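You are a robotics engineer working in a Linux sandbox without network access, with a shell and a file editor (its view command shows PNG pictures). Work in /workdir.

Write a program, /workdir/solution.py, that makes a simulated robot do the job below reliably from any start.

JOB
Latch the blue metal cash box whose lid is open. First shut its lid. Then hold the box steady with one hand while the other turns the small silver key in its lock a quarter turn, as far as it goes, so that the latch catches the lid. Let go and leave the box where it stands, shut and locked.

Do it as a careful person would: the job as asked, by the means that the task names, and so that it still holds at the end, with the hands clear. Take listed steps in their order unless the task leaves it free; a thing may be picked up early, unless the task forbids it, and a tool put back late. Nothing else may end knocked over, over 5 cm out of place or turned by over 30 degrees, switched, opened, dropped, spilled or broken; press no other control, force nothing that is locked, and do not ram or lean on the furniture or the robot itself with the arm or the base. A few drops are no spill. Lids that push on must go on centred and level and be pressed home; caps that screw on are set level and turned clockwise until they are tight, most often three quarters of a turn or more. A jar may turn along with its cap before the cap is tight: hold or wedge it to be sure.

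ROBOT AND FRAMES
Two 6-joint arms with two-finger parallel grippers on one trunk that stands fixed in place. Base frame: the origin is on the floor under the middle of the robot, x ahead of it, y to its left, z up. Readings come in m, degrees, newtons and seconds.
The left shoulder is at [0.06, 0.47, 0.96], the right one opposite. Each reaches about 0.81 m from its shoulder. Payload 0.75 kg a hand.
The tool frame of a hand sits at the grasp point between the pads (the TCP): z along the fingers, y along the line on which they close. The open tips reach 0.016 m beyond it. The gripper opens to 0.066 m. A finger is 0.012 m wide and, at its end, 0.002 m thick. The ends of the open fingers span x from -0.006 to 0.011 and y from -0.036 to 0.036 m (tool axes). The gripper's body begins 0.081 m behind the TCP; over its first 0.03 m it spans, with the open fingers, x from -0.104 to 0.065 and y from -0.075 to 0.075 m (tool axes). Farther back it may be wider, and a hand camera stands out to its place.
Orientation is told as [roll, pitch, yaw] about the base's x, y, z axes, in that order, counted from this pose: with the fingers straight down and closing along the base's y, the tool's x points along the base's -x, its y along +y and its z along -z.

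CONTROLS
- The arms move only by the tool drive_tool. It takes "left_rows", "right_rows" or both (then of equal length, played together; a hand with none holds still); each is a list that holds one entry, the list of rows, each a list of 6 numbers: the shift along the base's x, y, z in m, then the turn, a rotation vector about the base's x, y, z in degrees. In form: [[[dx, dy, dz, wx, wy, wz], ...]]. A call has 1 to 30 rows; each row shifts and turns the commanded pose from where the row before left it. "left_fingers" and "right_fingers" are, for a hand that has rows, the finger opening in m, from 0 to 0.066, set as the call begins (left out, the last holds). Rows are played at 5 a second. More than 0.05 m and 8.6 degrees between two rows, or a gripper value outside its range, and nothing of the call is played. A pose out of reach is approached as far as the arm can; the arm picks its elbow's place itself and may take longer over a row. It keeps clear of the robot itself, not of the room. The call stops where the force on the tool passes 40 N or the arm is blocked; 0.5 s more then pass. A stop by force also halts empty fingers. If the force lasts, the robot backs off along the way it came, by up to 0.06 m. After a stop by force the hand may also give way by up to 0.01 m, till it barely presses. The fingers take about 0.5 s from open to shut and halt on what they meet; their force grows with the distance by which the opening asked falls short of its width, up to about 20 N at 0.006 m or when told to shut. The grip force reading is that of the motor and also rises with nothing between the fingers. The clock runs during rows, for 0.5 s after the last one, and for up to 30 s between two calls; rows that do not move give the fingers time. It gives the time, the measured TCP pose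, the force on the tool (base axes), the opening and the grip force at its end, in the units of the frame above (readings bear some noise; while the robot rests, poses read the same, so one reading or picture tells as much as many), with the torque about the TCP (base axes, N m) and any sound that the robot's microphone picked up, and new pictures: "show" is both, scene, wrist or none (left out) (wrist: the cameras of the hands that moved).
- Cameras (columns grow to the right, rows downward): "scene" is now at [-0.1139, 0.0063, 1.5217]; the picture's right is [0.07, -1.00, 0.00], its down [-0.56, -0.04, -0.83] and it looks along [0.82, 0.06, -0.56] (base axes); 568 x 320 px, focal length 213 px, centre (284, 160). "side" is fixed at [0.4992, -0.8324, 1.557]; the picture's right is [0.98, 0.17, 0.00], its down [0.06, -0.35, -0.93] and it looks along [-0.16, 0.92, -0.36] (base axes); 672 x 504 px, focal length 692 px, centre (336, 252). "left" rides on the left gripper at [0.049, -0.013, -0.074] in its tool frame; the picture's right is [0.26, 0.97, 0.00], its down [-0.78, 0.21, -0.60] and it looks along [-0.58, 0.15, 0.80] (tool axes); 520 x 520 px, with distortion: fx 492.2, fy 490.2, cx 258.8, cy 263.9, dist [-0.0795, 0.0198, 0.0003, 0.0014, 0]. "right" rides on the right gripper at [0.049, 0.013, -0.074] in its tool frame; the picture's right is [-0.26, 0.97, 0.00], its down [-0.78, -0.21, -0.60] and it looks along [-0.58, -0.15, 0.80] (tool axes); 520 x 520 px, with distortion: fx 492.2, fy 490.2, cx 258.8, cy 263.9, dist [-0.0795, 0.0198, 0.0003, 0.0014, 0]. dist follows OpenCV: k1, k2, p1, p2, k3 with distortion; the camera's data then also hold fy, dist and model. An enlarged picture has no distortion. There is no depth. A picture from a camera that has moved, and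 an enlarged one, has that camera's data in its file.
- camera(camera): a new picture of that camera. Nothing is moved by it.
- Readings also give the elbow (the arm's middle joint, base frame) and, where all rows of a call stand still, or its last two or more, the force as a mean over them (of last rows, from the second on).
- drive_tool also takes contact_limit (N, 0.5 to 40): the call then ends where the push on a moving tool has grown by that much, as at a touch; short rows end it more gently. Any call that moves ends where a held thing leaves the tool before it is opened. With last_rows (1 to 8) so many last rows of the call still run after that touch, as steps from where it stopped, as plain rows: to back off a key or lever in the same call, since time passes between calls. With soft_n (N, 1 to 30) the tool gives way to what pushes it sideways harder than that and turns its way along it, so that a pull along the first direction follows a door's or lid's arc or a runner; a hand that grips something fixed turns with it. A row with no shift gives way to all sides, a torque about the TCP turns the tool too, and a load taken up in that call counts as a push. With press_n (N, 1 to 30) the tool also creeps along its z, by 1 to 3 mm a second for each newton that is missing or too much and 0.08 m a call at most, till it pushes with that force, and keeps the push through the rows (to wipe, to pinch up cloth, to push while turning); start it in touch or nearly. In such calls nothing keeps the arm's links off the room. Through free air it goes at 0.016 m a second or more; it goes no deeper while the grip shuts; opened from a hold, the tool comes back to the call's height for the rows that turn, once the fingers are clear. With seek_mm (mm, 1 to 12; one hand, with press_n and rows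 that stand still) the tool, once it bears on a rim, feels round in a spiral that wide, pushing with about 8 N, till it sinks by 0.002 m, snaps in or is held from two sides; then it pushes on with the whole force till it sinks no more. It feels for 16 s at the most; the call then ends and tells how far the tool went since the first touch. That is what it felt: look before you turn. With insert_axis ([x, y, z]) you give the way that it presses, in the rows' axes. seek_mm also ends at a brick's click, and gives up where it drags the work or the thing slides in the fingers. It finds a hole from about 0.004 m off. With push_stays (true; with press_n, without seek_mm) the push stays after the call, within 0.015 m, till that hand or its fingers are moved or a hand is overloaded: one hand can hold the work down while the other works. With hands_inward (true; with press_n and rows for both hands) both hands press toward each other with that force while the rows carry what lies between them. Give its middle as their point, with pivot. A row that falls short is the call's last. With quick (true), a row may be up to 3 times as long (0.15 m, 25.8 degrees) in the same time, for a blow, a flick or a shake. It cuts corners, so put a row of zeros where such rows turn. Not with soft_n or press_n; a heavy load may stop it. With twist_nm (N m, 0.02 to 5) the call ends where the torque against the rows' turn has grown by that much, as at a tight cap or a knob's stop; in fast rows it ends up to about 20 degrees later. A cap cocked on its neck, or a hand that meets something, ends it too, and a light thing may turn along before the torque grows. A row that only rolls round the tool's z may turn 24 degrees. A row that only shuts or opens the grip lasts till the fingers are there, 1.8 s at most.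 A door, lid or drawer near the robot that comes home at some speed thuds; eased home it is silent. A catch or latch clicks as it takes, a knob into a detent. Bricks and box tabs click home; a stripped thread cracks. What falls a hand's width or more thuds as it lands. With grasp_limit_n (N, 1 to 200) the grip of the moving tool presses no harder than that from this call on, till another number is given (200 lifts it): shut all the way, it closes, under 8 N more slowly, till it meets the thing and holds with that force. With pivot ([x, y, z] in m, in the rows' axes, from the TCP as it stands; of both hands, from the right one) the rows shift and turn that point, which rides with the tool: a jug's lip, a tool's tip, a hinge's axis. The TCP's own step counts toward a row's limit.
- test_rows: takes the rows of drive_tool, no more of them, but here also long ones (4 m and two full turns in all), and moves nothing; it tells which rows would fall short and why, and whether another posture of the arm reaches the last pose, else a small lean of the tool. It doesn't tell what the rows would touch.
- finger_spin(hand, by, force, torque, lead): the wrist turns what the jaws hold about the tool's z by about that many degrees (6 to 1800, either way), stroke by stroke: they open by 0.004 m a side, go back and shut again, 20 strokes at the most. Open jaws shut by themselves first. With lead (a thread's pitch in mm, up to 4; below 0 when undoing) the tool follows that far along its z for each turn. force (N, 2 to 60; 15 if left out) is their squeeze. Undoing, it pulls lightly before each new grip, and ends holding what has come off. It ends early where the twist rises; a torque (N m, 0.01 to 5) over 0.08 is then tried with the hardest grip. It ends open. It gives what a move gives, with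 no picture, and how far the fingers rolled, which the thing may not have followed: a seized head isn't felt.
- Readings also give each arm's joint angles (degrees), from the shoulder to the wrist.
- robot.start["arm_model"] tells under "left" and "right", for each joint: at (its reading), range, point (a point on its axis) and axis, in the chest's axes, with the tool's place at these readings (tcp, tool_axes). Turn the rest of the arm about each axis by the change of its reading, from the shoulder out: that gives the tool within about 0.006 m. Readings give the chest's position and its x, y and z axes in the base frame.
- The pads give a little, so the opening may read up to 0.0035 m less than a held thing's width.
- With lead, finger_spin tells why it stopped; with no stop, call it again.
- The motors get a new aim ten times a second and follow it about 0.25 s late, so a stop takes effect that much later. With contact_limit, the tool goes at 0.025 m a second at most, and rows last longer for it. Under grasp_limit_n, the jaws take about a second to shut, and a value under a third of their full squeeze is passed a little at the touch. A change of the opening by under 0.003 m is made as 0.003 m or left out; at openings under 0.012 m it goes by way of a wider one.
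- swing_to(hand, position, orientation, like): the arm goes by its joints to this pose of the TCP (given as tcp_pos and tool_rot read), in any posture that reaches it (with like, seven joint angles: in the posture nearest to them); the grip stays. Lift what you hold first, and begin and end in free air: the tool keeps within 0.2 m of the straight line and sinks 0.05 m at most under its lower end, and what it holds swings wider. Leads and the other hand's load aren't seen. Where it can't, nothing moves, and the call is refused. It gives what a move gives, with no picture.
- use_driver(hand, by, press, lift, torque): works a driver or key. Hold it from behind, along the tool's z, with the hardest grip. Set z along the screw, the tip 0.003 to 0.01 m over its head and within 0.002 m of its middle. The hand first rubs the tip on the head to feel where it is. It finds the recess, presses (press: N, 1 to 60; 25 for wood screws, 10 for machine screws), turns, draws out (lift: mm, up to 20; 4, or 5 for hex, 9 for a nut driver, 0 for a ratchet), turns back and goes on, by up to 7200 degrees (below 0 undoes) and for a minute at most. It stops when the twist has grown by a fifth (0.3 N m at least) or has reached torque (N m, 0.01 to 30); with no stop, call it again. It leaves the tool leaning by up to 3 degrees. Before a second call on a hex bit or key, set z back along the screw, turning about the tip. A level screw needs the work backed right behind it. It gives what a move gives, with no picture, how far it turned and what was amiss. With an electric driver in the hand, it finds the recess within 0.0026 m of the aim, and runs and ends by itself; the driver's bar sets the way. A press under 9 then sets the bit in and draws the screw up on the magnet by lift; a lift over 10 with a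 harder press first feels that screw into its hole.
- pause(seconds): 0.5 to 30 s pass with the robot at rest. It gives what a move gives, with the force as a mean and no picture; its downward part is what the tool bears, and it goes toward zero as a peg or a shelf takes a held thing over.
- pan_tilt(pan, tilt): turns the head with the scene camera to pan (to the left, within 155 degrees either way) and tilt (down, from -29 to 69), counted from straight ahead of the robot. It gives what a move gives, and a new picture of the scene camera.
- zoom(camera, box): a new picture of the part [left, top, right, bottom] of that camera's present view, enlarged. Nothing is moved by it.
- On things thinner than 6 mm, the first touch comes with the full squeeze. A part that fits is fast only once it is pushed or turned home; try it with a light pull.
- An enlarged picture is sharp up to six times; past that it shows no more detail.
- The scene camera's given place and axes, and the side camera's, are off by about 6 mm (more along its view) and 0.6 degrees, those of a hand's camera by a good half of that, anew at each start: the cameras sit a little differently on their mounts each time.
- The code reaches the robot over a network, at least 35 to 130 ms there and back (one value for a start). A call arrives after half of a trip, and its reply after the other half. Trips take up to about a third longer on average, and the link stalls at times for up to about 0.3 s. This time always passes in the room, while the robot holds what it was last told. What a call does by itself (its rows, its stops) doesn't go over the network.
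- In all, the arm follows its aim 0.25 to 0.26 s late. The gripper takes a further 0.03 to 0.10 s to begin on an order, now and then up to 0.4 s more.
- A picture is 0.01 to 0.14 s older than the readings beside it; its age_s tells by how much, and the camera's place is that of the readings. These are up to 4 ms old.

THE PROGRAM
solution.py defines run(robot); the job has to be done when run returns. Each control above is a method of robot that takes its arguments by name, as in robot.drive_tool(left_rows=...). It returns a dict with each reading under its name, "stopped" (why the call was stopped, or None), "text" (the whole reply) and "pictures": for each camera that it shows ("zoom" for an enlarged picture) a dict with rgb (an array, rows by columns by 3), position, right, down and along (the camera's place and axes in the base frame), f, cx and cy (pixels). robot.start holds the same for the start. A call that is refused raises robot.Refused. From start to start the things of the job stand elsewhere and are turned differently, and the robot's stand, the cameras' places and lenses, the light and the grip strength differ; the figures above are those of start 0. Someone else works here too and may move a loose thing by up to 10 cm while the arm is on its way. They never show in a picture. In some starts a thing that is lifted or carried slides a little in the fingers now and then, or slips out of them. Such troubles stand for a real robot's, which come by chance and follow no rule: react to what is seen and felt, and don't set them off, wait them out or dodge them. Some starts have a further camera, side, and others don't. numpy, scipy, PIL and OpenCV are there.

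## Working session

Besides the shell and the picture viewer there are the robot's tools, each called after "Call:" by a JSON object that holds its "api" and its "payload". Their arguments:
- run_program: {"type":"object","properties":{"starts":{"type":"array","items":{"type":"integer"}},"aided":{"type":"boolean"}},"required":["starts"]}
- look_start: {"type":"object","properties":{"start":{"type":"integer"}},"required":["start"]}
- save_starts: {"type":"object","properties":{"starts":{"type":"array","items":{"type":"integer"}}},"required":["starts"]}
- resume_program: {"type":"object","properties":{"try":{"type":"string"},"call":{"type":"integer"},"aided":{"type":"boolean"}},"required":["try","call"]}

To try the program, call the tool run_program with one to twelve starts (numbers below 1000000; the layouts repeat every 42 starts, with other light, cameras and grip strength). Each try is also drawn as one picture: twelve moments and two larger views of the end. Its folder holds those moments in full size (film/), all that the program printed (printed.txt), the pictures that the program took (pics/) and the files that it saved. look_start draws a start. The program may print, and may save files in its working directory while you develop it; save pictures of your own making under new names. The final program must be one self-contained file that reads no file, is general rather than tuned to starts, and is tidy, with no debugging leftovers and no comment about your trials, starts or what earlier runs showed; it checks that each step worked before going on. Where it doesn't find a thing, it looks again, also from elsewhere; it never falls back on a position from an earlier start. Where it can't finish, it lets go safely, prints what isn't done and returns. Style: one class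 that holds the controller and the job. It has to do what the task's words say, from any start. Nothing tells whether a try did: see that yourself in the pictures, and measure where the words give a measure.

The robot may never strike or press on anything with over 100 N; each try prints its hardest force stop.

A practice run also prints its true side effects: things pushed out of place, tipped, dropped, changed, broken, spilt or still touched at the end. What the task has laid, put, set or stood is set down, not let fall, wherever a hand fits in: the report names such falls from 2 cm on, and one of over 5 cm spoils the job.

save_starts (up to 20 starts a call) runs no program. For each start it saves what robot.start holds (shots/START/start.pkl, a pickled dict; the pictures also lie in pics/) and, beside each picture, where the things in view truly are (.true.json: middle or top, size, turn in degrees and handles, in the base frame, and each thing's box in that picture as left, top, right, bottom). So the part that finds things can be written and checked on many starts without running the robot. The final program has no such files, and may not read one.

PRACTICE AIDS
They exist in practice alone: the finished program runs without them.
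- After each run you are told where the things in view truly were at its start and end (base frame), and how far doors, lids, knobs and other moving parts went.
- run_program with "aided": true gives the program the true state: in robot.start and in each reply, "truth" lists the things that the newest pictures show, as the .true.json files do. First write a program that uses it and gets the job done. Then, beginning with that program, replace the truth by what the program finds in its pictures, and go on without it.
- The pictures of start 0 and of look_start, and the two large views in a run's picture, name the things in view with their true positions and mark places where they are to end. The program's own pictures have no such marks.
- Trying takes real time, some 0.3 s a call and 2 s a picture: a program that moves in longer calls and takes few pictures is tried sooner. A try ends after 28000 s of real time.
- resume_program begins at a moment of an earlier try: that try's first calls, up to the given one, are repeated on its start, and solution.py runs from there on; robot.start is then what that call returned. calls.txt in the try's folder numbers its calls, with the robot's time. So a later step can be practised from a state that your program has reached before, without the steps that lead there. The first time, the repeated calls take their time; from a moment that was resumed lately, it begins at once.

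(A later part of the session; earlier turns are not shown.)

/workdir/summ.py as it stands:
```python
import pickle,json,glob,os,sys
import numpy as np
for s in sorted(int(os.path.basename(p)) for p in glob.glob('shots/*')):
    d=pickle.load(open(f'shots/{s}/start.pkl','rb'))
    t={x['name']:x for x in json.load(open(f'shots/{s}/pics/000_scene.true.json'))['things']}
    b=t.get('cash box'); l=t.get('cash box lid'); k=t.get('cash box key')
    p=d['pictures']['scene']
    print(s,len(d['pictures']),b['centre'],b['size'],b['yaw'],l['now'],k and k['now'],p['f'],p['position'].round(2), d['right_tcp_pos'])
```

```bash
cd /workdir/dev; cat job.py
```

```text
    # ------------------------------------------------------------ planning

    def plan(self, hand, path, cost=0.0, style=None):
        """The ways for this arm to keep to a path of (pose in the box frame, lid angle) pairs.
        A style of grip that has been tried already costs more."""
        arm, poses = self.arm[hand], [self.box @ place for place, _ in path]
        for first in postures(arm, poses[0]):
            chain = follow(arm, poses, first)
            if chain is None:
                continue
            room = min(self.clearance(hand, joints, FAR_AWAY, lid, BEHIND_FINGERS) for joints, (_, lid) in zip(chain, path))
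            if room > 0.003:
                effort = strain(arm, chain) + 400 * max(0.02 - room, 0) + np.abs(first - self.joints(hand)).max() / 40
                effort += 10 * self.tried.count((hand, style))
                yield SimpleNamespace(hand=hand, style=style, entry=poses[0], chain=chain, cost=cost + effort)

    def plan_lid(self):
        """The easiest way to bring the lid down."""
        plans = []
        for hand, side in zip(HANDS, (1, -1)):
            for style in itertools.product([side], (-45, -35, -25, -12, 0, 15), (-15, 0, 12, 25)):
                path = [(before_lid(style, self.lid, -0.06), self.lid)]
                path += [(lid_grip(style, angle), angle) for angle in np.linspace(self.lid, 6, 11)]
                plans += self.plan(hand, path, (abs(style[1]) + abs(style[2] - 6)) / 6, style)
        if not plans:
            raise RuntimeError("the lid is out of reach")
        return min(plans, key=lambda plan: plan.cost)

    def plan_locking(self):
        """The easiest pair of ways for one hand to hold the box and the other to turn the key."""
        pairs = []
        for holder, turner, side in zip(HANDS, HANDS[::-1], (1, -1)):
            path = [(key_grip(self.key, *away), 0) for away in ((0.07, 0.04), (0.05, 0), (0.02, 0))]
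            path += [(key_grip(angle), 0) for angle in np.linspace(self.key, 110, 5)]
            for turning in self.plan(turner, path):
                taken = np.vstack([arm_balls(self.arm[turner], joints) for joints in turning.chain])
                for style in itertools.product([side], HOLD_SPOTS, (45, 60, 75, 90, 105), (25, 35, 45, 60), (0, 180)):
                    path = [(hold_grip(style, height), 0) for height in (0.06, 0.03, 0)]
                    for holding in self.plan(holder, path, (60 - style[3]) / 5 + 4 * HOLD_SPOTS.index(style[1]), style):
                        room = min(ball_gap(arm_balls(self.arm[holder], joints), taken) for joints in holding.chain)
                        if room > 0.02:
                            pairs.append((holding.cost + turning.cost + 300 * max(0.07 - room, 0), holding, turning))
        if not pairs:
            raise RuntimeError("the hands cannot reach the lid and the key together")
        return min(pairs, key=lambda pair: pair[0])[1:]

    # ------------------------------------------------------------ the job

    def approach(self, plan):
        """Brings a hand to the start of its way, by a place from which it has seen the whole box."""
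        hand = plan.hand
        self.tried.append((hand, plan.style))
        self.set_fingers(hand, WIDE)
        for joints in self.viewpoints(hand, plan.chain[0])[:5]:
            if self.travel(hand, joints):
                self.watch_box()
                if self.look(hand, lid_doubt=3):
                    break
        else:
            raise RuntimeError(f"the {hand} hand gets no view of the box")
        entry = solve(self.arm[hand], plan.entry, plan.chain[0])
        if entry is None or not self.travel(hand, entry):
            raise RuntimeError(f"the {hand} hand finds no free way to the box")
        self.watch_box()

    def close_in(self, hand, target, shift=0.0025, speed=0.06):
        """Moves the hand to a pose in the box frame, and corrects it by what its camera sees there.
        Gives the last picture."""
        for _ in range(5):
            self.settle(hand, self.box @ target, shift, speed)
            before = self.tool(hand)
            view = self.look(hand)
            if view is None:
                self.watch_box()
                self.doubt[hand] = self.doubt[hand] + HAND_DRIFT
            elif np.linalg.norm(gap(before, self.tool(hand))[:3]) < 2 * shift:
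                return view
        raise RuntimeError(f"the {hand} hand does not see the box where it should be")

    def step_back(self, hand):
        """Takes the next step on the hand's way out: a finger opening, a shift in the box frame and its speed."""
        opening, shift, speed = self.way_out[hand].pop(0)
        if opening:
            self.set_fingers(hand, opening)
        target = pose(self.box[:3, :3] @ shift) @ self.tool(hand)
        for _ in range(3):
            with contextlib.suppress(RuntimeError):
                return self.move(hand, target, speed)

    def back_out(self, hand):
        while self.way_out[hand]:
            self.step_back(hand)

    def shut_lid(self):
        """Takes the lid between the open fingers from its side, leads it down and lets it slide home."""
        plan = self.plan_lid()
        hand, style, side = plan.hand, plan.style, plan.style[0]
        self.approach(plan)
        self.way_out[hand] = [(None, [0, side * 0.03, 0], 0.015), (None, [0, side * 0.05, 0.03], 0.06)]
        self.close_in(hand, before_lid(style, self.lid, -0.025), 0.003)
        self.settle(hand, self.box @ before_lid(style, self.lid, 0.016), 0.003, 0.04)
        self.set_fingers(hand, ROUND_LID)
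        angle = self.lid - 5
        for goal, opening in ((75, ROUND_LID), (45, ROUND_LID), (25, 0.06), (12, 0.06)):
            if goal < angle:
                way = [self.box @ lid_grip(style, a, opening=opening) for a in np.arange(angle - 2, goal - 1, -2)]
                self.lead(hand, way, fingers=opening)
                self.lid = angle = goal
                if goal < 60:
                    self.look(hand, lid_doubt=6)
        self.settle(hand, self.box @ lid_grip(style, 8, opening=0.06), 0.003, 0.02)
        self.back_out(hand)
        self.lid = 0.0
        if not self.look(hand, lid_doubt=4):
            self.find_box()
        if self.lid > AJAR:
            raise RuntimeError("the lid has not come down")

    def hold_box(self, plan):
        """Sets the shut fingers on the lid and leaves them pressing on it."""
        hand = plan.hand
        self.set_fingers(hand, 0.0)
        self.way_out[hand] = [(None, [0, 0, 0.09], 0.05)]
        self.settle(hand, self.box @ hold_grip(plan.style, 0.015), 0.004, 0.05)
        for _ in range(4):
            before = self.tool(hand)
            self.lead(hand, [], rest=8, press_n=8, insert_axis=[0, 0, -1], push_stays=True)
            if np.linalg.norm(gap(before, self.tool(hand))[:3]) < 0.002:
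                break
        self.check_hold(hand)

    def check_hold(self, hand):
        tip = carry(inv(self.box) @ self.tool(hand), [PAD_X, 0, TIP_Z])
        on_lid = abs(tip[0]) < HALF_DEPTH and abs(tip[1]) < HALF_WIDTH and abs(tip[2] - LID_HEIGHT) < 0.02
        if not on_lid or hand + "_still pressing with" not in self.last:
            raise RuntimeError(f"the {hand} hand does not bear on the lid")

    def pinch_key(self, hand):
        """Shuts the fingers on the bow of the key."""
        self.set_fingers(hand, ROUND_KEY)
        self.way_out[hand] = [(ROUND_KEY, [-0.035, 0, 0.005], 0.03), (None, [-0.03, 0, 0.04], 0.06)]
        self.close_in(hand, key_grip(self.key, 0.022), 0.002, 0.04)
        self.settle(hand, self.box @ key_grip(self.key), 0.0025, 0.02)
        self.lead(hand, [], fingers=0.0, rest=4)
        if not 0.002 < self.opening(hand) < 0.008:
            raise RuntimeError("the fingers have not caught the key")

    def turn_key(self, hand):
        """Rolls the wrist, in small steps towards the end, until the key's stop begins to pry the fingers apart."""
        narrowest, angle = self.opening(hand), self.key
        while angle < 120:
            self.check_hold(OTHER[hand])
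            before = self.read_pose(hand)
            rolls = 4.0 * np.arange(1, np.clip((84 - angle) // 4, 1, 5) + 1)
            if self.play(hand, [self.aim[hand] @ pose(rot=turn(Z, roll)) for roll in rolls], rest=1):
                raise RuntimeError("the hand was stopped while it turned the key")
            angle += max(rotvec(before[:3, :3].T @ self.read_pose(hand)[:3, :3])[2], 1)
            narrowest, self.key = min(narrowest, self.opening(hand)), min(angle, 90.0)
            self.note_turn(hand, angle)  # DEV
            if narrowest < 0.0015:
                raise RuntimeError("the key has slipped out of the fingers")
            if angle > 85 and self.opening(hand) > narrowest + 0.0007:
                return
            if self.opening(hand) > narrowest + 0.003:
                raise RuntimeError("the key jams before it has made a quarter turn")
        raise RuntimeError("the key does not come to a stop")

    def lock(self):
        """Holds the box down with one hand and turns the key with the other."""
        holding, turning = self.plan_locking()
        hand = turning.hand
        self.approach(turning)
        self.approach(holding)
        self.hold_box(holding)
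        self.way_out[hand] = [(None, [-0.02, 0, 0.04], 0.06)]
        self.look(hand, lid_doubt=3)
        self.read_key(self.close_in(hand, key_grip(self.key, 0.05), 0.003))
        self.shut = self.lid < 3
        if not self.shut:
            raise RuntimeError("the lid does not shut fully")
        self.pinch_key(hand)
        self.turn_key(hand)
        self.set_fingers(hand, ROUND_KEY)
        self.doubt[hand] = self.doubt[hand] + 5 * HAND_DRIFT
        seen = self.read_key(self.look(hand))
        self.step_back(hand)
        if not (self.read_key(self.look(hand)) or seen) or self.key < 84:
            raise RuntimeError("the key is not seen at the end of its quarter turn")
        self.locked = True

    def let_go(self):
        """Takes both hands away from the box and back to where they began."""
        for hand in sorted(HANDS, key=lambda hand: -len(self.way_out[hand])):
            self.back_out(hand)
        for hand in 2 * sorted(HANDS, key=lambda hand: -self.tool(hand)[2, 3]):
            if np.abs(self.joints(hand) - self.home[hand]).max() > 8:
                with contextlib.suppress(RuntimeError):
                    self.travel(hand, self.home[hand])

    def run(self):
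        for _ in range(6):
            try:
                self.find_box()
                self.shut = self.lid < AJAR
                if self.shut and self.locked:
                    print("The cash box is shut and locked.")
                    return
                self.locked = False
                if not self.shut:
                    self.shut_lid()
                self.lock()
            except (RuntimeError, np.linalg.LinAlgError, self.robot.Refused) as trouble:
                print(f"Letting go, as {trouble}.")
            self.let_go()
            self.forget_errors()
        if not self.locked:
            print("Not done: " + ("the box is not locked." if self.shut else "the lid is not shut and the box is not locked."))
```

```bash
cd /workdir/dev; cat hooks.py faults.py summ.py; ls ../runs | tail -30; cat ../runs/017_*17*/log.txt | head -120
```

```text
import pickle,time,builtins
def print(*a):
    builtins.print(*a,file=open('log.txt','a'))
    if a and str(a[0]).startswith(('Letting','Not done','The cash','END')): builtins.print(*a)
np.set_printoptions(precision=4,suppress=True,linewidth=220)
def overlay(view,fit=None,gamma=.75):
    im=(255*(view.rgb[:,:,::-1]/255.).clip(0,1)**gamma).astype(np.uint8).copy()
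    e=cv2.morphologyEx(view.hidden,cv2.MORPH_GRADIENT,np.ones((2,2),np.uint8))>0; im[e]=(0,160,160)
    if fit is not None:
        for p,a in zip(fit.outline.at,fit.agrees): cv2.circle(im,tuple(np.round(p*8).astype(int)),6,(0,255,0) if a else (0,0,255),-1,shift=3)
    return im
_track=track_box
def track_box(view,state,cov,reach):
    f=_track(view,state,cov,reach)
    if f: f.state=state(f.x)
    return f
MM=np.array([1e3,1e3,1e3,1,1,1])
class Dev(CashBoxJob):
    n=0; fits=[]; verbose=False
    def __init__(s,robot):
        s.known=set(robot.start); super().__init__(robot)
    def call(s,control,**a):
        try: r=super().call(control,**a)
        except s.robot.Refused as e:
            print('   REFUSED',control,e,{k:v for k,v in a.items() if 'rows' not in k}); raise
        s.n+=1
        snd={k:v for k,v in r.items() if k not in s.known and k not in('text','pictures','stopped','taken') and 'times;' not in k and 'allow a turn' not in k and 'mean force' not in k and 'still pressing' not in k}
        open('texts.txt','a').write(f'==== {s.n} {control}\n'+r['text']+'\n')
        if snd or r['stopped']: print('   call',s.n,control,'t',s.now['clock'],'stopped:',r['stopped'],snd)
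        return r
    def note_key(s,a): print('   KEY',a,s.truth().get('key'))
    def note_watch(s,fit): print('   WATCH',None if fit is None else (gap(s.box,fit.box)*MM).round(1))
    def note_turn(s,h,angle): print('   turn %.1f'%angle,'w',s.opening(h),'M',s.now[h+'_moment'],s.truth().get('key'))
    def settle(s,h,target,*a,**k):
        n=s.n
        try: super().settle(h,target,*a,**k)
        finally: s.rep(h,f'settle({s.n-n})',target)
    def lead(s,h,targets,**k):
        j0,r0,a0=s.joints(h),s.read_pose(h),s.aim[h]
        try: super().lead(h,targets,**k)
        finally:
            arm=s.model[h]; j=s.joints(h)
            pickle.dump(dict(n=s.n,h=h,j0=j0,j1=j,lead0=joint_step(arm,j0,gap(r0,a0)),lead1=joint_step(arm,j,gap(s.read_pose(h),s.aim[h])),rows=len(targets),err=gap(targets[-1],s.tool(h)) if targets else None,opts=list(k),F=s.now[h+'_wrist_force']),open('moves.pkl','ab'))
            if 'fingers' in k and targets: s.rep(h,'arc',targets[-1])
            if 'press_n' in k: s.rep(h,'press')
    def approach(s,p):
        print('PLAN',p.hand,p.style,round(p.cost),p.chain[0].round(),p.chain[-1].round()); super().approach(p); s.rep(p.hand,'entry',p.entry)
    def save(s,name,**extra):
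        d={k:v for k,v in s.__dict__.items() if k!='robot'}; d['n']=s.n; d.update(extra); pickle.dump(d,open(name+'.pkl','wb')); print('SAVED',name,'call',s.n)
    @classmethod
    def load(c,robot,path):
        s=c.__new__(c); s.__dict__.update(pickle.load(open(path,'rb'))); s.robot=robot; return s
    def truth(s):
        t={x['name']:x for x in s.now.get('truth',[])}
        return {k[9:] or 'box':(v['now'] if 'now' in v else v['centre']+[v['yaw']]) for k,v in t.items() if k.startswith('cash')}
    def note(s,what,view,fit):
        im=overlay(view,fit); cv2.putText(im,f'{s.n} {what}',(5,im.shape[0]-8),0,.6,(255,255,255),2); cv2.imwrite(f'fit_{s.n:03d}.jpg',im)
        if fit is None: print('  ',s.n,what,'no fit'); return
        s.fits.append(dict(n=s.n,what=what,state=fit.state,match=fit.match,truth=s.truth(),f=view.f,centre=view.centre,rgb=view.rgb.astype(np.float16),hidden=view.hidden))
        pickle.dump(s.fits.pop(),open(f'fit_{s.n:03d}.pkl','wb'))
        if what=='place': print('  ',s.n,what,round(fit.match,2),fit.support,fit.box[:3,3],'yaw %.1f lid %.1f'%(rotvec(fit.box[:3,:3])[2],fit.lid),s.truth())
        else:
            h=what.split()[1]; c=s.correction(h,s.joints(h))
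            print('  ',s.n,what,round(fit.match,2),fit.support,'chi %.0f'%fit.surprise,'change',(c@fit.x[:12]*MM).round(1),'sd',(np.sqrt(np.diag(c@fit.covariance[:12,:12]@c.T))*MM).round(1)[:3],'lid %.1f key %.1f'%fit.state[1:],s.truth())
    def rep(s,h,tag,target=None):
        T=s.tool(h); print(tag,h,'n',s.n,'t',s.now['clock'],'inbox',(carry(inv(s.box),T[:3,3])*1e3).round(1),'' if target is None else ('err',(gap(target,T)*MM).round(1).tolist()),'F',s.now[h+'_wrist_force'],'M',s.now[h+'_moment'],'w',s.opening(h),'q',s.joints(h).round())

def run(robot):
    J=Dev(robot)
    try: J.run()
    finally: print('END',J.n,J.now['clock'],J.truth())

class Faulty(Dev):
    done=set()
    def once(s,k):
        if k in s.done or k not in s.faults: return False
        s.done=s.done|{k}; print('FAULT',k); return True
    def plan_lid(s):
        if s.once('moved'): s.box=s.box@pose([.04,-.05,0],turn(Z,8))
        return super().plan_lid()
    def lead(s,h,t,**k):
        super().lead(h,t,**k)
        if k.get('fingers')==ROUND_LID and s.once('arc75'): raise RuntimeError('fault at 75')
        if k.get('fingers')==0.06 and s.once('arc25'): raise RuntimeError('fault at 25')
        if k.get('fingers')==0.0 and s.once('pinch'): raise RuntimeError('fault at pinch')
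    def note_turn(s,h,a):
        super().note_turn(h,a)
        if a>35 and s.once('turn40'): raise RuntimeError('fault at 40')
        if a>89 and s.once('turn90'): raise RuntimeError('fault at 90')
    def find_box(s):
        if s.once('head'): s.turn_head(100,10)
        super().find_box()
def run(robot):
    J=Faulty(robot); J.faults={'head','moved','arc75','pinch','turn40','turn90'}
    try: J.run()
    finally: print('END',J.n,J.now['clock'],J.truth())
import sys,re,os,glob
import numpy as np
for d in sys.argv[1:]:
    f=d+'/log.txt' if os.path.exists(d+'/log.txt') else d+'/printed.txt'
    L=open(f).read().splitlines()
    looks=[(l.split()[0],float(l.split()[3]),int(l.split()[4]),float(l.split()[6])) for l in L if re.match(r'\s+\d+ look \w+ \d',l)]
    places=[float(l.split()[2]) for l in L if re.match(r'\s+\d+ place \d',l)]
    W=[np.array(l.split('[')[1].rstrip(']').split(),float) for l in L if 'WATCH [' in l]
    print(os.path.basename(d),'min place %.2f'%min(places),'watch max %.1fmm %.1fdeg'%(max(np.linalg.norm(w[:3]) for w in W),max(abs(w[5]) for w in W)),'none',sum('WATCH None' in l for l in L),
      'weak',[k for k in looks if k[1]<.72 or k[2]<110 or k[3]>20],'keys',[l.split()[1] for l in L if l.strip().startswith('KEY')],
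      'maxF %.0f'%max(np.linalg.norm(eval(m)) for l in L for m in re.findall(r' F (\[[^]]*\])',l)))
    for l in L:
        if 'REFUSED' in l or 'Letting' in l or 'Not done' in l or 'no fit' in l or ('stopped:' in l and 'thud' not in l): print('    ',l[:170])
    n=[int(m) for l in L for m in re.findall(r'settle\((\d+)',l)]
    if max(n)>4: print('     settles',n)
007_start0
007_start2
007_start7
008_start0
009_start0
010_start0
011_start0
012_start0
013_start0
014_start0
014_start15
014_start2
014_start3
015_start19
015_start26
015_start27
015_start31
015_start5
015_start6
016_start1
016_start10
016_start12
016_start13
016_start14
016_start4
016_start8
016_start9
017_start11
017_start16
017_start17
FAULT head
   3 place no fit
   5 place 0.65 38 [0.6299 1.0644 0.7716] yaw -86.6 lid -0.4 {'lid': 105.0, 'box': [0.46, -0.055, 0.994, -90.0], 'key': 90.0}
   6 place 0.36 37 [0.7231 1.2573 0.6255] yaw -4.3 lid 105.4 {'lid': 105.0, 'box': [0.46, -0.055, 0.994, -90.0], 'key': 90.0}
   9 place 0.95 290 [ 0.4562 -0.0686  1.0092] yaw -0.6 lid 110.3 {'lid': 105.0, 'box': [0.46, -0.055, 0.994, -90.0], 'key': 90.0}
FAULT moved
PLAN right (-1, -45, 12) 15 [  8.  20.  72.  62.  51. 114.] [12. 13. 96. 63. 70. -4.]
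   14 place 0.9 291 [ 0.4566 -0.0689  1.0088] yaw -0.5 lid 110.8 {'lid': 105.0, 'box': [0.46, -0.055, 0.994, -90.0], 'key': 90.0}
   WATCH [-39.6  50.2   0.    0.    0.   -7.9]
Letting go, as the box has been moved.
   19 place 0.95 290 [ 0.4562 -0.0686  1.0092] yaw -0.6 lid 110.3 {'lid': 105.0, 'box': [0.46, -0.055, 0.994, -90.0], 'key': 90.0}
PLAN right (-1, -12, 0) 5 [ 4. 25. 78. 89. 74. 98.] [ 21.   9. 102.  66.  64.  -4.]
   23 place 0.95 288 [ 0.4559 -0.0686  1.0095] yaw -0.7 lid 111.8 {'lid': 105.0, 'box': [0.46, -0.055, 0.994, -90.0], 'key': 90.0}
   WATCH [ 0.   0.   0.   0.   0.  -0.1]
   24 look right 0.9 308 chi 4 change [  0.8 -22.1  -0.8   2.2   0.3   0.6] sd [1.7 0.7 1.8] lid 107.1 key 0.0 {'lid': 105.0, 'box': [0.46, -0.055, 0.994, -90.0], 'key': 90.0}
   28 place 0.95 288 [ 0.4563 -0.0686  1.0092] yaw -0.7 lid 110.4 {'lid': 105.0, 'box': [0.46, -0.055, 0.994, -90.0], 'key': 90.0}
   WATCH [ 0.1 -0.   0.   0.   0.  -0. ]
entry right n 28 t 30.1 inbox [ 118.9 -175.1  123.2] ('err', [0.6, -1.8, 6.2, 1.3, -0.6, 0.2]) F [2.4, 1.3, 5.1] M [0.03, 0.04, -0.44] w 0.0659 q [ 6. 24. 77. 89. 71. 98.]
settle(2) right n 30 t 32.9 inbox [ 119.5 -137.8  115.3] ('err', [0.8, 0.5, -1.6, -0.1, 0.2, 0.0]) F [0.7, -0.5, -0.4] M [-0.05, 0.04, 0.41] w 0.0659 q [11. 26. 76. 89. 66. 96.]
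   31 look right 0.94 213 chi 2 change [ 1.  -6.  -1.   0.2 -0.2  0. ] sd [1.2 0.8 0.6] lid 106.0 key 0.0 {'lid': 105.0, 'box': [0.46, -0.055, 0.994, -90.0], 'key': 90.0}
settle(2) right n 33 t 35.2 inbox [ 120.3 -137.3  114.6] ('err', [1.5, 1.0, -2.2, -0.1, 0.4, -0.2]) F [-1.4, 0.1, -3.8] M [-0.17, -0.04, -0.14] w 0.0659 q [12. 26. 76. 89. 65. 97.]
   34 look right 0.95 215 chi 0 change [-0.8  0.5  0.3  0.1 -0.4  0. ] sd [0.9 0.7 0.5] lid 105.6 key 0.0 {'lid': 105.0, 'box': [0.46, -0.055, 0.994, -90.0], 'key': 90.0}
settle(1) right n 35 t 37.3 inbox [123.6 -97.9 113. ] ('err', [-0.6, -0.6, -2.6, -0.1, 0.6, 0.0]) F [-19.1, -7.5, -4.1] M [0.19, 0.0, 0.45] w 0.0659 q [16. 29. 71. 89. 61. 98.]
arc right n 37 t 41.9 inbox [  69.6 -102.9  112.4] ('err', [5.3, 0.8, -12.7, -0.7, 1.1, -0.2]) F [19.8, 6.4, -0.7] M [0.04, 0.06, -0.46] w 0.0421 q [16. 24. 80. 92. 71. 61.]
FAULT arc75
Letting go, as fault at 75.
   43 place 0.95 290 [ 0.4563 -0.0687  1.0091] yaw -0.7 lid 110.5 {'lid': 105.0, 'box': [0.46, -0.055, 0.994, -90.0], 'key': 90.0}
PLAN right (-1, -25, 0) 8 [ 7. 15. 90. 89. 57. 97.] [ 21.   9. 103.  66.  64.  -4.]
   47 place 0.96 294 [ 0.4562 -0.0687  1.0093] yaw -0.7 lid 111.1 {'lid': 105.0, 'box': [0.46, -0.055, 0.994, -90.0], 'key': 90.0}
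   WATCH [ 0. -0.  0.  0.  0.  0.]
   48 look right 0.9 275 chi 4 change [  4.5 -22.2  -2.3   2.4   0.5   0.5] sd [1.5 0.5 1.1] lid 106.4 key 0.0 {'lid': 105.0, 'box': [0.46, -0.055, 0.994, -90.0], 'key': 90.0}
   50 place 0.95 292 [ 0.4562 -0.0686  1.0092] yaw -0.7 lid 110.6 {'lid': 105.0, 'box': [0.46, -0.055, 0.994, -90.0], 'key': 90.0}
   WATCH [0. 0. 0. 0. 0. 0.]
entry right n 50 t 58.5 inbox [ 103.8 -164.   120.3] ('err', [-4.8, 1.1, -0.2, 1.3, 0.1, 1.5]) F [-14.6, -2.4, -3.8] M [0.24, -0.01, 0.44] w 0.0659 q [11. 14. 90. 88. 55. 97.]
settle(5) right n 55 t 64.2 inbox [ 115.8 -130.3  116.2] ('err', [0.1, -0.2, -1.7, -0.1, 0.3, -0.0]) F [15.4, 5.1, -1.9] M [-0.06, -0.05, -0.18] w 0.0659 q [15. 17. 87. 90. 48. 93.]
   56 look right 0.97 233 chi 0 change [-0.6 -0.4 -1.7 -0.3 -0.  -0.1] sd [1.  0.7 0.4] lid 106.2 key 0.0 {'lid': 105.0, 'box': [0.46, -0.055, 0.994, -90.0], 'key': 90.0}
settle(2) right n 58 t 67.5 inbox [132.8 -88.5 111.6] ('err', [-0.2, 0.6, -1.3, -0.2, -0.0, 0.2]) F [-15.4, -6.3, -0.8] M [-0.05, 0.0, 0.36] w 0.0659 q [20. 23. 78. 89. 44. 96.]
arc right n 60 t 72.1 inbox [  67.7 -101.3  118.8] ('err', [1.9, 1.5, -6.5, -0.5, 0.7, -0.2]) F [-14.5, -1.9, -2.8] M [-0.04, 0.05, -0.45] w 0.042 q [16. 22. 84. 94. 69. 59.]
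arc right n 61 t 75.7 inbox [  6.4 -99.1  91. ] ('err', [2.9, -0.6, -10.9, -0.9, 1.2, 0.3]) F [19.7, 4.8, -0.5] M [0.12, -0.02, -0.23] w 0.0421 q [17. 20. 84. 79. 80. 35.]
   62 look right 0.99 141 chi 1 change [-2.  -1.1  4.  -0.  -0.1 -0.8] sd [1.2 1.1 0.9] lid 41.5 key 0.0 {'lid': 40.8, 'box': [0.46, -0.055, 0.994, -90.0], 'key': 90.0}
arc right n 63 t 78.6 inbox [-21.2 -90.3  62.7] ('err', [3.4, -1.2, -12.9, -0.8, 0.7, 0.4]) F [19.6, 3.8, -0.8] M [0.17, 0.22, 0.42] w 0.0603 q [21. 18. 85. 65. 77. 20.]
   64 look right 0.97 140 chi 2 change [-3.7  1.5  0.4  0.2  0.4 -0.2] sd [1.2 0.5 1.9] lid 18.7 key 0.0 {'lid': 17.4, 'box': [0.462, -0.052, 0.994, -89.0], 'key': 90.0}
arc right n 65 t 80.7 inbox [-39.1 -88.4  51. ] ('err', [-0.8, -1.0, -0.8, -0.8, -0.4, 0.1]) F [18.3, 4.1, 0.0] M [-0.01, 0.24, 0.35] w 0.0605 q [24. 12. 92. 61. 68. 10.]
   66 look right 0.97 161 chi 1 change [-1.2  1.  -2.8 -0.  -1.3 -0.1] sd [0.5 0.5 0.8] lid 9.9 key 0.0 {'lid': 9.9, 'box': [0.462, -0.052, 0.994, -89.0], 'key': 90.0}
settle(1) right n 67 t 82.2 inbox [-42.9 -87.2  41.9] ('err', [-0.5, 0.2, 0.4, -0.3, -0.0, -0.1]) F [17.5, 4.1, -0.1] M [-0.15, 0.2, 0.43] w 0.0605 q [24. 11. 95. 62. 65.  5.]
   call 68 drive_tool t 84.8 stopped: None {'heard': 'thud'}
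   70 look right 0.99 206 chi 1 change [-2.7 -1.9  0.6 -0.2 -0.1  0.1] sd [1.5 0.5 0.8] lid -0.2 key 0.0 {'lid': -0.0, 'box': [0.462, -0.052, 0.994, -89.0], 'key': 90.0}
PLAN right None 7 [ 86.  22.  97. -86.  82.  29.] [ 77.  28.  98. -92.  74. 145.]
   77 place 0.97 103 [ 0.459  -0.0651  1.0075] yaw 0.1 lid 0.1 {'lid': -0.0, 'box': [0.462, -0.052, 0.994, -89.0], 'key': 90.0}
   WATCH [0.8 3.8 0.  0.  0.  0.8]
   78 look right 0.85 229 chi 2 change [ 2.8  1.2 -8.  -1.4  1.7 -0.9] sd [0.4 1.  0.8] lid -0.5 key 0.0 {'lid': -0.0, 'box': [0.462, -0.052, 0.994, -89.0], 'key': 90.0}
   81 place 0.99 132 [ 0.4592 -0.0652  1.0078] yaw 0.2 lid -0.4 {'lid': -0.0, 'box': [0.462, -0.052, 0.994, -89.0], 'key': 90.0}
   WATCH [1.3 3.6 0.  0.  0.  0.9]
entry right n 81 t 99.8 inbox [-169.8    2.1   21.4] ('err', [1.5, 0.1, -4.9, -0.8, -0.4, -1.2]) F [-0.1, 9.9, 0.8] M [-0.05, -0.02, -0.36] w 0.0659 q [ 86.  22.  97. -86.  82.  29.]
PLAN left (1, (-0.012, 0.045), 75, 35, 0) 7 [ 44.  23.  66.  36.  47. -47.] [ 44.  24.  76.  44.  39. -57.]
   84 place 0.98 131 [ 0.4589 -0.0652  1.008 ] yaw 0.1 lid -0.6 {'lid': -0.0, 'box': [0.462, -0.052, 0.994, -89.0], 'key': 90.0}
   WATCH [1.3 3.6 0.  0.  0.  0.9]
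   85 look left 0.87 190 chi 2 change [ -0.6 -19.7  -5.4  -2.1   0.7   1.2] sd [0.6 0.5 1.5] lid 1.7 key 0.0 {'lid': -0.0, 'box': [0.462, -0.052, 0.994, -89.0], 'key': 90.0}
   88 place 0.98 104 [ 0.4592 -0.0652  1.0079] yaw 0.1 lid -0.3 {'lid': -0.0, 'box': [0.462, -0.052, 0.994, -89.0], 'key': 90.0}
   WATCH [1.5 3.6 0.  0.  0.  0.9]
entry left n 88 t 105.7 inbox [-17.3  55.  103. ] ('err', [-2.6, 0.0, 6.8, -0.8, -0.4, 0.3]) F [2.9, -3.5, 6.6] M [0.21, 0.17, -0.17] w 0.0659 q [ 42.  20.  68.  36.  49. -48.]
settle(1) left n 90 t 109.3 inbox [-15.6  55.8  49.9] ('err', [-0.9, 0.7, -1.3, 0.2, 0.0, -0.1]) F [4.2, -3.5, 7.6] M [0.27, 0.18, -0.27] w 0.0 q [ 42.  21.  75.  40.  44. -56.]
press left n 91 t 111.5 inbox [-13.7  54.   42.3]  F [10.2, -10.3, 15.6] M [0.15, 0.11, -0.19] w 0.0 q [ 42.  21.  77.  44.  41. -59.]
press left n 92 t 113.7 inbox [-13.4  53.9  42.3]  F [9.7, -9.8, 15.3] M [0.16, 0.08, -0.22] w 0.0 q [ 42.  21.  77.  44.  41. -59.]
   93 look right 0.91 206 chi 1 change [ 0.  -0.1  4.5 -0.5 -0.1 -0.2] sd [1.  0.8 0.6] lid 0.2 key 0.0 {'lid': -0.0, 'box': [0.462, -0.052, 0.994, -89.0], 'key': 90.0}
settle(1) right n 94 t 115.6 inbox [-151.1    1.9  -17.7] ('err', [0.4, -0.1, -1.2, -0.1, 0.4, 0.1]) F [-1.4, 4.1, 4.8] M [-0.06, -0.12, -0.43] w 0.0659 q [ 84.  25. 101. -89.  78.  36.]
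   95 look right 0.97 271 chi 1 change [ 0.3 -0.  -0.9  0.4  0.   0.1] sd [0.9 0.4 0.5] lid -0.2 key 0.0 {'lid': -0.0, 'box': [0.462, -0.052, 0.994, -89.0], 'key': 90.0}
   KEY -3.0 90.0
settle(1) right n 97 t 118.9 inbox [-124.3    1.5  -20. ] ('err', [-0.5, -0.5, 0.4, -0.1, -0.2, 0.2]) F [-4.6, -14.2, 2.0] M [0.01, -0.1, -0.43] w 0.03 q [ 80.  26. 100. -92.  76.  36.]
   98 look right 1.0 258 chi 0 change [ 0.5 -0.4 -0.1 -0.2 -0.1 -0.1] sd [0.6 0.2 0.2] lid -0.2 key 0.0 {'lid': -0.0, 'box': [0.462, -0.052, 0.994, -89.0], 'key': 90.0}
settle(1) right n 99 t 121.5 inbox [-101.6    2.7  -24.7] ('err', [0.3, 0.7, -1.2, -0.1, 0.2, 0.0]) F [-4.2, -14.3, 1.4] M [0.01, -0.17, -0.4] w 0.03 q [ 77.  27.  98. -93.  73.  36.]
FAULT pinch
Letting go, as fault at pinch.
   112 place 0.99 173 [ 0.4595 -0.065   1.0074] yaw 0.3 lid -0.0 {'lid': -0.0, 'box': [0.462, -0.052, 0.994, -89.0], 'key': 89.7}
PLAN right None 16 [ 86.  19. 104. -85.  82.  32.] [ 76.  25. 104. -93.  74. 149.]
   116 place 0.97 102 [ 0.4588 -0.065   1.0077] yaw 0.1 lid 0.1 {'lid': -0.0, 'box': [0.462, -0.052, 0.994, -89.0], 'key': 89.7}
   WATCH [-0.3 -0.   0.   0.   0.  -0.1]
   117 look right 0.83 238 chi 3 change [ -2.1 -22.9 -15.6  -1.1   1.2  -1.8] sd [0.4 0.8 0.8] lid -0.9 key 0.0 {'lid': -0.0, 'box': [0.462, -0.052, 0.994, -89.0], 'key': 89.7}
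   120 place 0.98 130 [ 0.4589 -0.0651  1.008 ] yaw 0.2 lid -0.6 {'lid': -0.0, 'box': [0.462, -0.052, 0.994, -89.0], 'key': 89.7}
   WATCH [ 0.2 -0.2  0.   0.   0.  -0. ]
entry right n 120 t 148.9 inbox [-169.8    0.4   30.1] ('err', [1.5, -1.6, 3.8, 0.4, 0.7, -0.7]) F [0.4, 3.2, 5.7] M [-0.06, -0.05, -0.41] w 0.0659 q [ 86.  20.  98. -86.  81.  28.]
PLAN left (1, (-0.012, 0.045), 75, 35, 180) 8 [ 43.  21.  70.  37.  45. 132.] [ 43.  23.  79.  46.  37. 121.]
   125 place 0.97 115 [ 0.4588 -0.0652  1.0082] yaw 0.1 lid -0.6 {'lid': -0.0, 'box': [0.462, -0.052, 0.994, -89.0], 'key': 89.7}
   WATCH [ 0.3 -0.3  0.   0.   0.  -0.2]
   126 look left 1.0 244 chi 3 change [ -6.9 -16.2  -5.2  -1.5   0.8   3.2] sd [3.5 1.3 3. ] lid 0.9 key 0.0 {'lid': -0.0, 'box': [0.462, -0.052, 0.994, -89.0], 'key': 89.7}
   128 place 0.97 103 [ 0.4591 -0.0652  1.008 ] yaw 0.0 lid -0.3 {'lid': -0.0, 'box': [0.462, -0.052, 0.994, -89.0], 'key': 89.7}
   WATCH [ 0.3 -0.2  0.   0.   0.  -0.3]
entry left n 128 t 156.4 inbox [-16.1  61.   96.4] ('err', [-0.2, 1.5, 6.8, -1.0, -0.6, 2.2]) F [4.7, -2.5, 7.8] M [0.11, 0.29, -0.21] w 0.0659 q [ 41.  20.  70.  38.  48. 130.]
settle(1) left n 130 t 160.0 inbox [-17.7  58.6  43.4] ('err', [-1.8, -0.9, -1.2, -0.1, -0.1, -0.2]) F [3.1, -3.4, 7.0] M [0.24, 0.15, -0.29] w 0.0 q [ 41.  22.  76.  44.  44. 120.]
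press left n 131 t 162.2 inbox [-16.4  57.1  36.7]  F [10.3, -8.9, 15.5] M [0.12, 0.08, -0.23] w 0.0 q [ 41.  22.  78.  48.  42. 117.]
press left n 132 t 164.4 inbox [-16.1  57.1  36.7]  F [9.7, -8.2, 14.6] M [0.12, 0.03, -0.23] w 0.0 q [ 41.  22.  78.  48.  41. 116.]
   133 look right 0.92 209 chi 1 change [ 0.3 -2.   4.4 -0.3  0.2 -0.4] sd [1.1 0.8 0.6] lid 0.3 key 0.0 {'lid': -0.0, 'box': [0.462, -0.052, 0.994, -89.0], 'key': 89.7}
settle(1) right n 134 t 166.5 inbox [-151.9    2.7  -15.6] ('err', [-0.4, 0.7, 0.9, -0.1, -0.2, 0.0]) F [-1.5, 3.2, 5.5] M [-0.06, -0.15, -0.4] w 0.0659 q [ 84.  26. 100. -90.  78.  36.]
   135 look right 0.98 280 chi 1 change [ 0.5  0.5 -1.7  0.1 -0.2  0. ] sd [0.9 0.4 0.5] lid -0.2 key 0.0 {'lid': -0.0, 'box': [0.462, -0.052, 0.994, -89.0], 'key': 89.7}
   KEY -3.0 89.7
settle(2) right n 138 t 170.9 inbox [-122.8    1.9  -21.8] ('err', [0.9, -0.1, -1.4, -0.2, 0.0, -0.0]) F [-4.3, -13.5, 2.4] M [-0.04, -0.11, -0.42] w 0.03 q [ 80.  26. 100. -92.  75.  36.]
   139 look right 0.99 246 chi 0 change [ 0.8 -0.3 -0.4 -0.  -0.2  0. ] sd [0.6 0.2 0.2] lid -0.3 key 0.0 {'lid': -0.0, 'box': [0.462, -0.052, 0.994, -89.0], 'key': 89.7}
settle(1) right n 140 t 173.2 inbox [-102.1    2.9  -24. ] ('err', [-0.1, 0.9, -0.6, 0.3, -0.1, 0.1]) F [-5.2, -14.1, 2.1] M [-0.01, -0.15, -0.41] w 0.03 q [ 77.  27.  98. -93.  73.  36.]
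   turn 19.3 w 0.0038 M [-0.08, -0.39, 0.08] 70.3
   turn 39.5 w 0.0035 M [-0.11, -0.3, 0.14] 50.1
FAULT turn40
Letting go, as fault at 40.
   156 place 0.96 172 [ 0.4594 -0.0646  1.0081] yaw 0.0 lid -0.4 {'lid': -0.0, 'box': [0.462, -0.052, 0.994, -90.0], 'key': 50.0}
PLAN left None 16 [ 87.  42.  64.  97. -85. -25.] [ 80.  48.  62.  94. -78. -91.]
   162 place 0.97 105 [ 0.4597 -0.0645  1.0074] yaw 0.0 lid 0.1 {'lid': -0.0, 'box': [0.462, -0.052, 0.994, -90.0], 'key': 50.0}
   WATCH [-0.5  0.2  0.   0.   0.   0. ]
   163 look left 0.89 245 chi 4 change [-19.1  -3.9 -10.9  -1.4  -0.4   3.4] sd [0.7 1.5 1.4] lid -0.2 key 39.5 {'lid': -0.0, 'box': [0.462, -0.052, 0.994, -90.0], 'key': 50.0}
   165 place 0.96 152 [ 0.4591 -0.0645  1.0079] yaw -0.1 lid -0.1 {'lid': -0.0, 'box': [0.462, -0.052, 0.994, -90.0], 'key': 50.0}
   WATCH [-0.5  0.   0.   0.   0.  -0.1]
entry left n 165 t 209.0 inbox [-173.7    0.3   30.1] ('err', [-2.6, -1.2, 2.6, -1.9, -0.1, 2.4]) F [-0.9, 0.1, 3.5] M [-0.03, 0.15, -0.28] w 0.0659 q [ 85.  40.  64.  97. -82. -27.]
PLAN right (-1, (-0.012, 0.045), 45, 60, 0) 1 [43. 13. 68.  1. 68. -3.] [43. 13. 80.  1. 57. -3.]
   168 place 0.97 141 [ 0.459  -0.0646  1.0083] yaw -0.1 lid -1.4 {'lid': -0.0, 'box': [0.462, -0.052, 0.994, -90.0], 'key': 50.0}
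   WATCH [-0.3 -0.   0.   0.   0.  -0.2]
   169 look right 0.89 242 chi 3 change [-15.7 -13.6 -16.2   0.2  -1.1  -0.6] sd [1.3 1.4 1.9] lid -2.0 key 39.5 {'lid': -0.0, 'box': [0.462, -0.052, 0.994, -90.0], 'key': 50.0}
   171 place 0.96 130 [ 0.4588 -0.0646  1.0082] yaw -0.1 lid -0.3 {'lid': -0.0, 'box': [0.462, -0.052, 0.994, -90.0], 'key': 50.0}
   WATCH [-0.6 -0.   0.   0.   0.  -0.1]
entry right n 171 t 214.4 inbox [-18.2 -49.8  98.9] ('err', [-3.1, -1.7, -0.5, 0.3, -1.1, -0.0]) F [-15.0, -13.1, -9.3] M [-0.41, 0.22, 0.0] w 0.0655 q [42. 18. 58.  2. 74. -3.]
settle(1) right n 173 t 218.0 inbox [-15.  -46.8  51.4] ('err', [0.0, 1.2, -3.0, -0.3, 0.1, -0.2]) F [11.3, 10.3, 8.9] M [-0.32, 0.31, -0.05] w 0.0 q [42. 18. 67.  2. 66. -3.]
press right n 174 t 220.1 inbox [-15.  -47.2  35.8]  F [12.3, 10.6, 13.7] M [-0.41, 0.32, -0.03] w 0.0 q [42. 17. 72.  2. 61. -3.]
press right n 175 t 222.3 inbox [-15.2 -47.3  35.7]  F [10.4, 10.8, 15.4] M [-0.36, 0.34, 0.0] w 0.0 q [42. 17. 73.  2. 60. -4.]
```

```bash
cd /workdir/dev; sed -n 120,260p ../runs/017_start17/log.txt | cut -c1-200; grep -h ' place ' ../runs/01[456]_*/log.txt | awk '{print $4}' | sort -n | head -30 | tr '\n' ' '
```

```text
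press right n 175 t 222.3 inbox [-15.2 -47.3  35.7]  F [10.4, 10.8, 15.4] M [-0.36, 0.34, 0.0] w 0.0 q [42. 17. 73.  2. 60. -4.]
   176 look left 0.93 195 chi 2 change [-3.9 -3.3  4.5 -0.7 -1.1 -0.9] sd [1.4 0.9 0.9] lid 0.6 key 39.5 {'lid': -0.0, 'box': [0.462, -0.052, 0.994, -90.0], 'key': 50.0}
settle(1) left n 177 t 224.4 inbox [-152.     0.3  -17. ] ('err', [-0.7, -1.3, -1.7, 0.2, -0.2, 0.1]) F [-0.7, -6.8, 4.4] M [0.07, 0.03, 0.4] w 0.0659 q [ 82.  42.  69.  96. -78. -22.]
   178 look left 0.93 274 chi 1 change [ 0.6 -0.4 -1.3  0.3 -0.3  0.1] sd [1.  0.3 0.6] lid 0.2 key 39.5 {'lid': -0.0, 'box': [0.462, -0.052, 0.994, -90.0], 'key': 50.0}
   KEY 39.0 50.0
settle(1) left n 180 t 227.8 inbox [-123.9    2.5  -18.5] ('err', [-0.3, 1.0, 0.6, 0.1, 0.2, 0.2]) F [-5.4, 19.7, 1.1] M [0.0, 0.04, 0.43] w 0.03 q [ 79.  43.  68.  96. -74. -22.]
   181 look left 0.93 225 chi 0 change [ 1.  -0.4  0.  -0.1 -0.2  0.1] sd [0.7 0.2 0.3] lid 0.1 key 39.0 {'lid': -0.0, 'box': [0.462, -0.052, 0.994, -90.0], 'key': 50.0}
settle(3) left n 184 t 232.1 inbox [-100.8    0.7  -23.2] ('err', [1.0, -0.9, -1.0, 0.4, -0.3, -0.2]) F [2.1, -7.9, -0.1] M [-0.1, 0.25, -0.31] w 0.03 q [ 77.  44.  67.  95. -72. -23.]
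   turn 58.9 w 0.0034 M [-0.1, -0.21, -0.45] 30.8
   turn 78.4 w 0.0034 M [-0.08, -0.01, 0.24] 11.3
   turn 82.8 w 0.0032 M [-0.02, -0.36, 0.21] 7.0
   turn 86.9 w 0.0032 M [-0.11, -0.25, -0.11] 2.9
   turn 89.9 w 0.0029 M [-0.26, -0.28, 0.05] -0.0
FAULT turn90
Letting go, as fault at 90.
   203 place 0.92 166 [ 0.459  -0.0638  1.008 ] yaw -0.3 lid -0.5 {'lid': -0.0, 'box': [0.462, -0.051, 0.994, -90.0], 'key': 0.0}
PLAN left None 16 [ 87.  41.  64. -83.  85. 105.] [ 80.  47.  63. -86.  77.  89.]
   208 place 1.0 38 [ 0.4573 -0.0634  1.0087] yaw -0.2 lid -0.1 {'lid': -0.0, 'box': [0.462, -0.051, 0.994, -90.0], 'key': 0.0}
   210 place 0.37 21 [ 0.7556 -0.1259  0.8104] yaw 29.4 lid -1.1 {'lid': -0.0, 'box': [0.462, -0.051, 0.994, -90.0], 'key': 0.0}
   211 place 1.0 55 [ 0.7388 -0.1371  0.8   ] yaw 0.2 lid 0.1 {'lid': -0.0, 'box': [0.462, -0.051, 0.994, -90.0], 'key': 0.0}
   212 place 1.0 61 [ 0.8064 -0.1546  0.7497] yaw -0.2 lid 0.8 {'lid': -0.0, 'box': [0.462, -0.051, 0.994, -90.0], 'key': 0.0}
   WATCH [ 34.4 -38.2   0.    0.    0.    0.1]
Letting go, as the box has been moved.
   217 place 0.93 167 [ 0.4592 -0.0639  1.0079] yaw -0.3 lid -0.5 {'lid': -0.0, 'box': [0.462, -0.051, 0.994, -90.0], 'key': 0.0}
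PLAN left None 26 [ 87.  41.  64. -83.  85. 105.] [ 80.  47.  63. -86.  77.  89.]
   222 place 1.0 38 [ 0.4573 -0.0634  1.0086] yaw -0.0 lid -0.0 {'lid': -0.0, 'box': [0.462, -0.051, 0.994, -90.0], 'key': 0.0}
   224 place 0.35 21 [ 0.7627 -0.1298  0.8061] yaw 29.0 lid -1.3 {'lid': -0.0, 'box': [0.462, -0.051, 0.994, -90.0], 'key': 0.0}
   225 place 1.0 56 [ 0.7431 -0.1384  0.797 ] yaw 0.2 lid -0.2 {'lid': -0.0, 'box': [0.462, -0.051, 0.994, -90.0], 'key': 0.0}
   226 place 0.4 25 [ 0.8099 -0.1415  0.7713] yaw 30.8 lid 0.6 {'lid': -0.0, 'box': [0.462, -0.051, 0.994, -90.0], 'key': 0.0}
   WATCH None
   227 look left 0.9 252 chi 5 change [-21.5 -24.8  -5.3  -4.   -0.9  -0.3] sd [0.7 1.7 1.6] lid -0.4 key 89.9 {'lid': -0.0, 'box': [0.462, -0.051, 0.994, -90.0], 'key': 0.0}
   229 place 0.98 126 [ 0.4584 -0.0638  1.0082] yaw -0.2 lid -0.4 {'lid': -0.0, 'box': [0.462, -0.051, 0.994, -90.0], 'key': 0.0}
   WATCH [-0.4  0.   0.   0.   0.   0.1]
entry left n 229 t 285.7 inbox [-169.5    0.5   31.4] ('err', [1.5, 0.5, 3.1, -2.9, -0.5, 1.0]) F [0.5, 0.1, 4.4] M [-0.13, 0.27, -0.32] w 0.0659 q [ 84.  37.  69. -83.  84. 105.]
PLAN right (-1, (-0.012, 0.045), 60, 60, 0) 1 [ 39.  15.  66.  11.  71. -22.] [ 39.  14.  79.  12.  59. -24.]
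   232 place 0.95 102 [ 0.4581 -0.0638  1.0088] yaw -0.3 lid -1.7 {'lid': -0.0, 'box': [0.462, -0.051, 0.994, -90.0], 'key': 0.0}
   WATCH [-0.1 -0.   0.   0.   0.  -0. ]
   233 look right 0.96 271 chi 2 change [ -5.4 -15.4  -9.5   0.6   1.7   0.8] sd [1.2 1.3 1.4] lid -0.4 key 89.9 {'lid': -0.0, 'box': [0.462, -0.051, 0.994, -90.0], 'key': 0.0}
   235 place 0.94 105 [ 0.4581 -0.0638  1.0084] yaw -0.3 lid -0.4 {'lid': -0.0, 'box': [0.462, -0.051, 0.994, -90.0], 'key': 0.0}
   WATCH [-0.5 -0.   0.   0.   0.   0. ]
entry right n 235 t 291.0 inbox [-18.7 -51.8  99. ] ('err', [-4.5, -3.0, -0.4, 0.1, 1.1, 0.7]) F [-14.3, -12.1, -9.0] M [-0.37, 0.27, 0.0] w 0.0659 q [ 41.  17.  61.   9.  73. -19.]
settle(3) right n 239 t 296.8 inbox [-13.7 -48.4  53.2] ('err', [0.5, 0.4, -1.2, -0.2, 0.0, 0.2]) F [0.0, -0.1, -9.0] M [0.09, -0.12, 0.0] w 0.0 q [ 41.  16.  71.   8.  64. -20.]
press right n 240 t 298.9 inbox [-13.9 -48.2  41.5]  F [13.5, 12.6, 10.5] M [-0.36, 0.31, 0.03] w 0.0 q [ 41.  15.  76.   8.  58. -21.]
press right n 241 t 301.1 inbox [-14.3 -48.5  41.4]  F [12.6, 10.5, 14.6] M [-0.33, 0.27, 0.04] w 0.0 q [ 41.  14.  78.   9.  56. -21.]
   242 look left 1.0 82 chi 0 change [ 0.2  0.1 -0.6 -0.1  0.  -0. ] sd [6.8 6.9 5.3] lid 0.3 key 89.9 {'lid': -0.0, 'box': [0.462, -0.051, 0.994, -90.0], 'key': 0.0}
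settle(1) left n 243 t 303.0 inbox [-151.4   -1.1  -15.8] ('err', [-0.3, -1.1, -1.3, 0.1, -0.2, -0.1]) F [-0.7, -6.1, 5.4] M [0.07, -0.02, 0.36] w 0.0659 q [ 82.  41.  72. -85.  81. 108.]
   244 look left 0.96 152 chi 1 change [-3.5 -2.4 -4.3  0.2  0.1 -1.3] sd [2.  0.8 1.7] lid -0.3 key 89.9 {'lid': -0.0, 'box': [0.462, -0.051, 0.994, -90.0], 'key': 0.0}
settle(2) left n 246 t 305.3 inbox [-151.1    0.4  -17.5] ('err', [0.1, 0.4, -3.0, 0.1, 0.3, -0.0]) F [-0.2, 5.2, -2.6] M [-0.01, 0.26, -0.27] w 0.0659 q [ 82.  41.  71. -84.  82. 107.]
   247 look left 0.96 153 chi 0 change [-0.3 -0.2  0.6 -0.  -0.1  0.1] sd [1.7 0.6 1.4] lid -0.2 key 89.9 {'lid': -0.0, 'box': [0.462, -0.051, 0.994, -90.0], 'key': 0.0}
   KEY 89.0 0.0
settle(7) left n 255 t 314.4 inbox [-123.9   -0.3  -20. ] ('err', [-0.4, -0.4, -1.6, 0.2, 0.1, 0.1]) F [0.7, 4.1, -8.2] M [-0.09, 0.01, -0.46] w 0.03 q [ 79.  42.  69. -85.  79. 108.]
   256 look left 0.92 153 chi 0 change [ 1.3  0.6 -0.   0.1 -0.3 -0.2] sd [1.2 0.3 0.8] lid -0.2 key 89.0 {'lid': -0.0, 'box': [0.462, -0.051, 0.994, -90.0], 'key': 0.0}
settle(3) left n 259 t 318.9 inbox [-100.8   -0.8  -23.3] ('err', [0.8, -0.9, -1.9, -0.2, 0.0, 0.0]) F [4.2, -17.1, -0.4] M [-0.08, 0.2, -0.32] w 0.03 q [ 77.  44.  67. -85.  77. 107.]
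   turn 91.1 w 0.0032 M [-0.46, -0.21, 0.26] -0.0
   turn 95.1 w 0.0041 M [-0.48, -0.24, 0.25] -0.0
   264 look left 0.92 183 chi 0 change [ 2.1 -0.5 -0.5  0.4 -0.8 -0.1] sd [0.7 0.1 0.5] lid -0.3 key 90.0 {'lid': -0.0, 'box': [0.462, -0.05, 0.994, -90.0], 'key': 0.0}
   KEY 90.0 0.0
   267 look left 0.9 138 chi 0 change [-0.9 -0.3 -0.5 -0.1  0.1 -0. ] sd [1.2 0.4 0.9] lid -0.3 key 90.0 {'lid': -0.0, 'box': [0.462, -0.05, 0.994, -90.0], 'key': 0.0}
   KEY 90.0 0.0
   276 place 0.91 166 [ 0.4584 -0.064   1.0077] yaw -0.7 lid -0.4 {'lid': -0.0, 'box': [0.461, -0.051, 0.994, -90.0], 'key': 0.0}
The cash box is shut and locked.
END 276 338.2 {'lid': -0.0, 'box': [0.461, -0.051, 0.994, -90.0], 'key': 0.0}
106 106 106 107 108 109 109 114 115 115 116 129 129 131 133 133 134 135 136 139 140 140 140 141 141 142 143 143 145 150 
```

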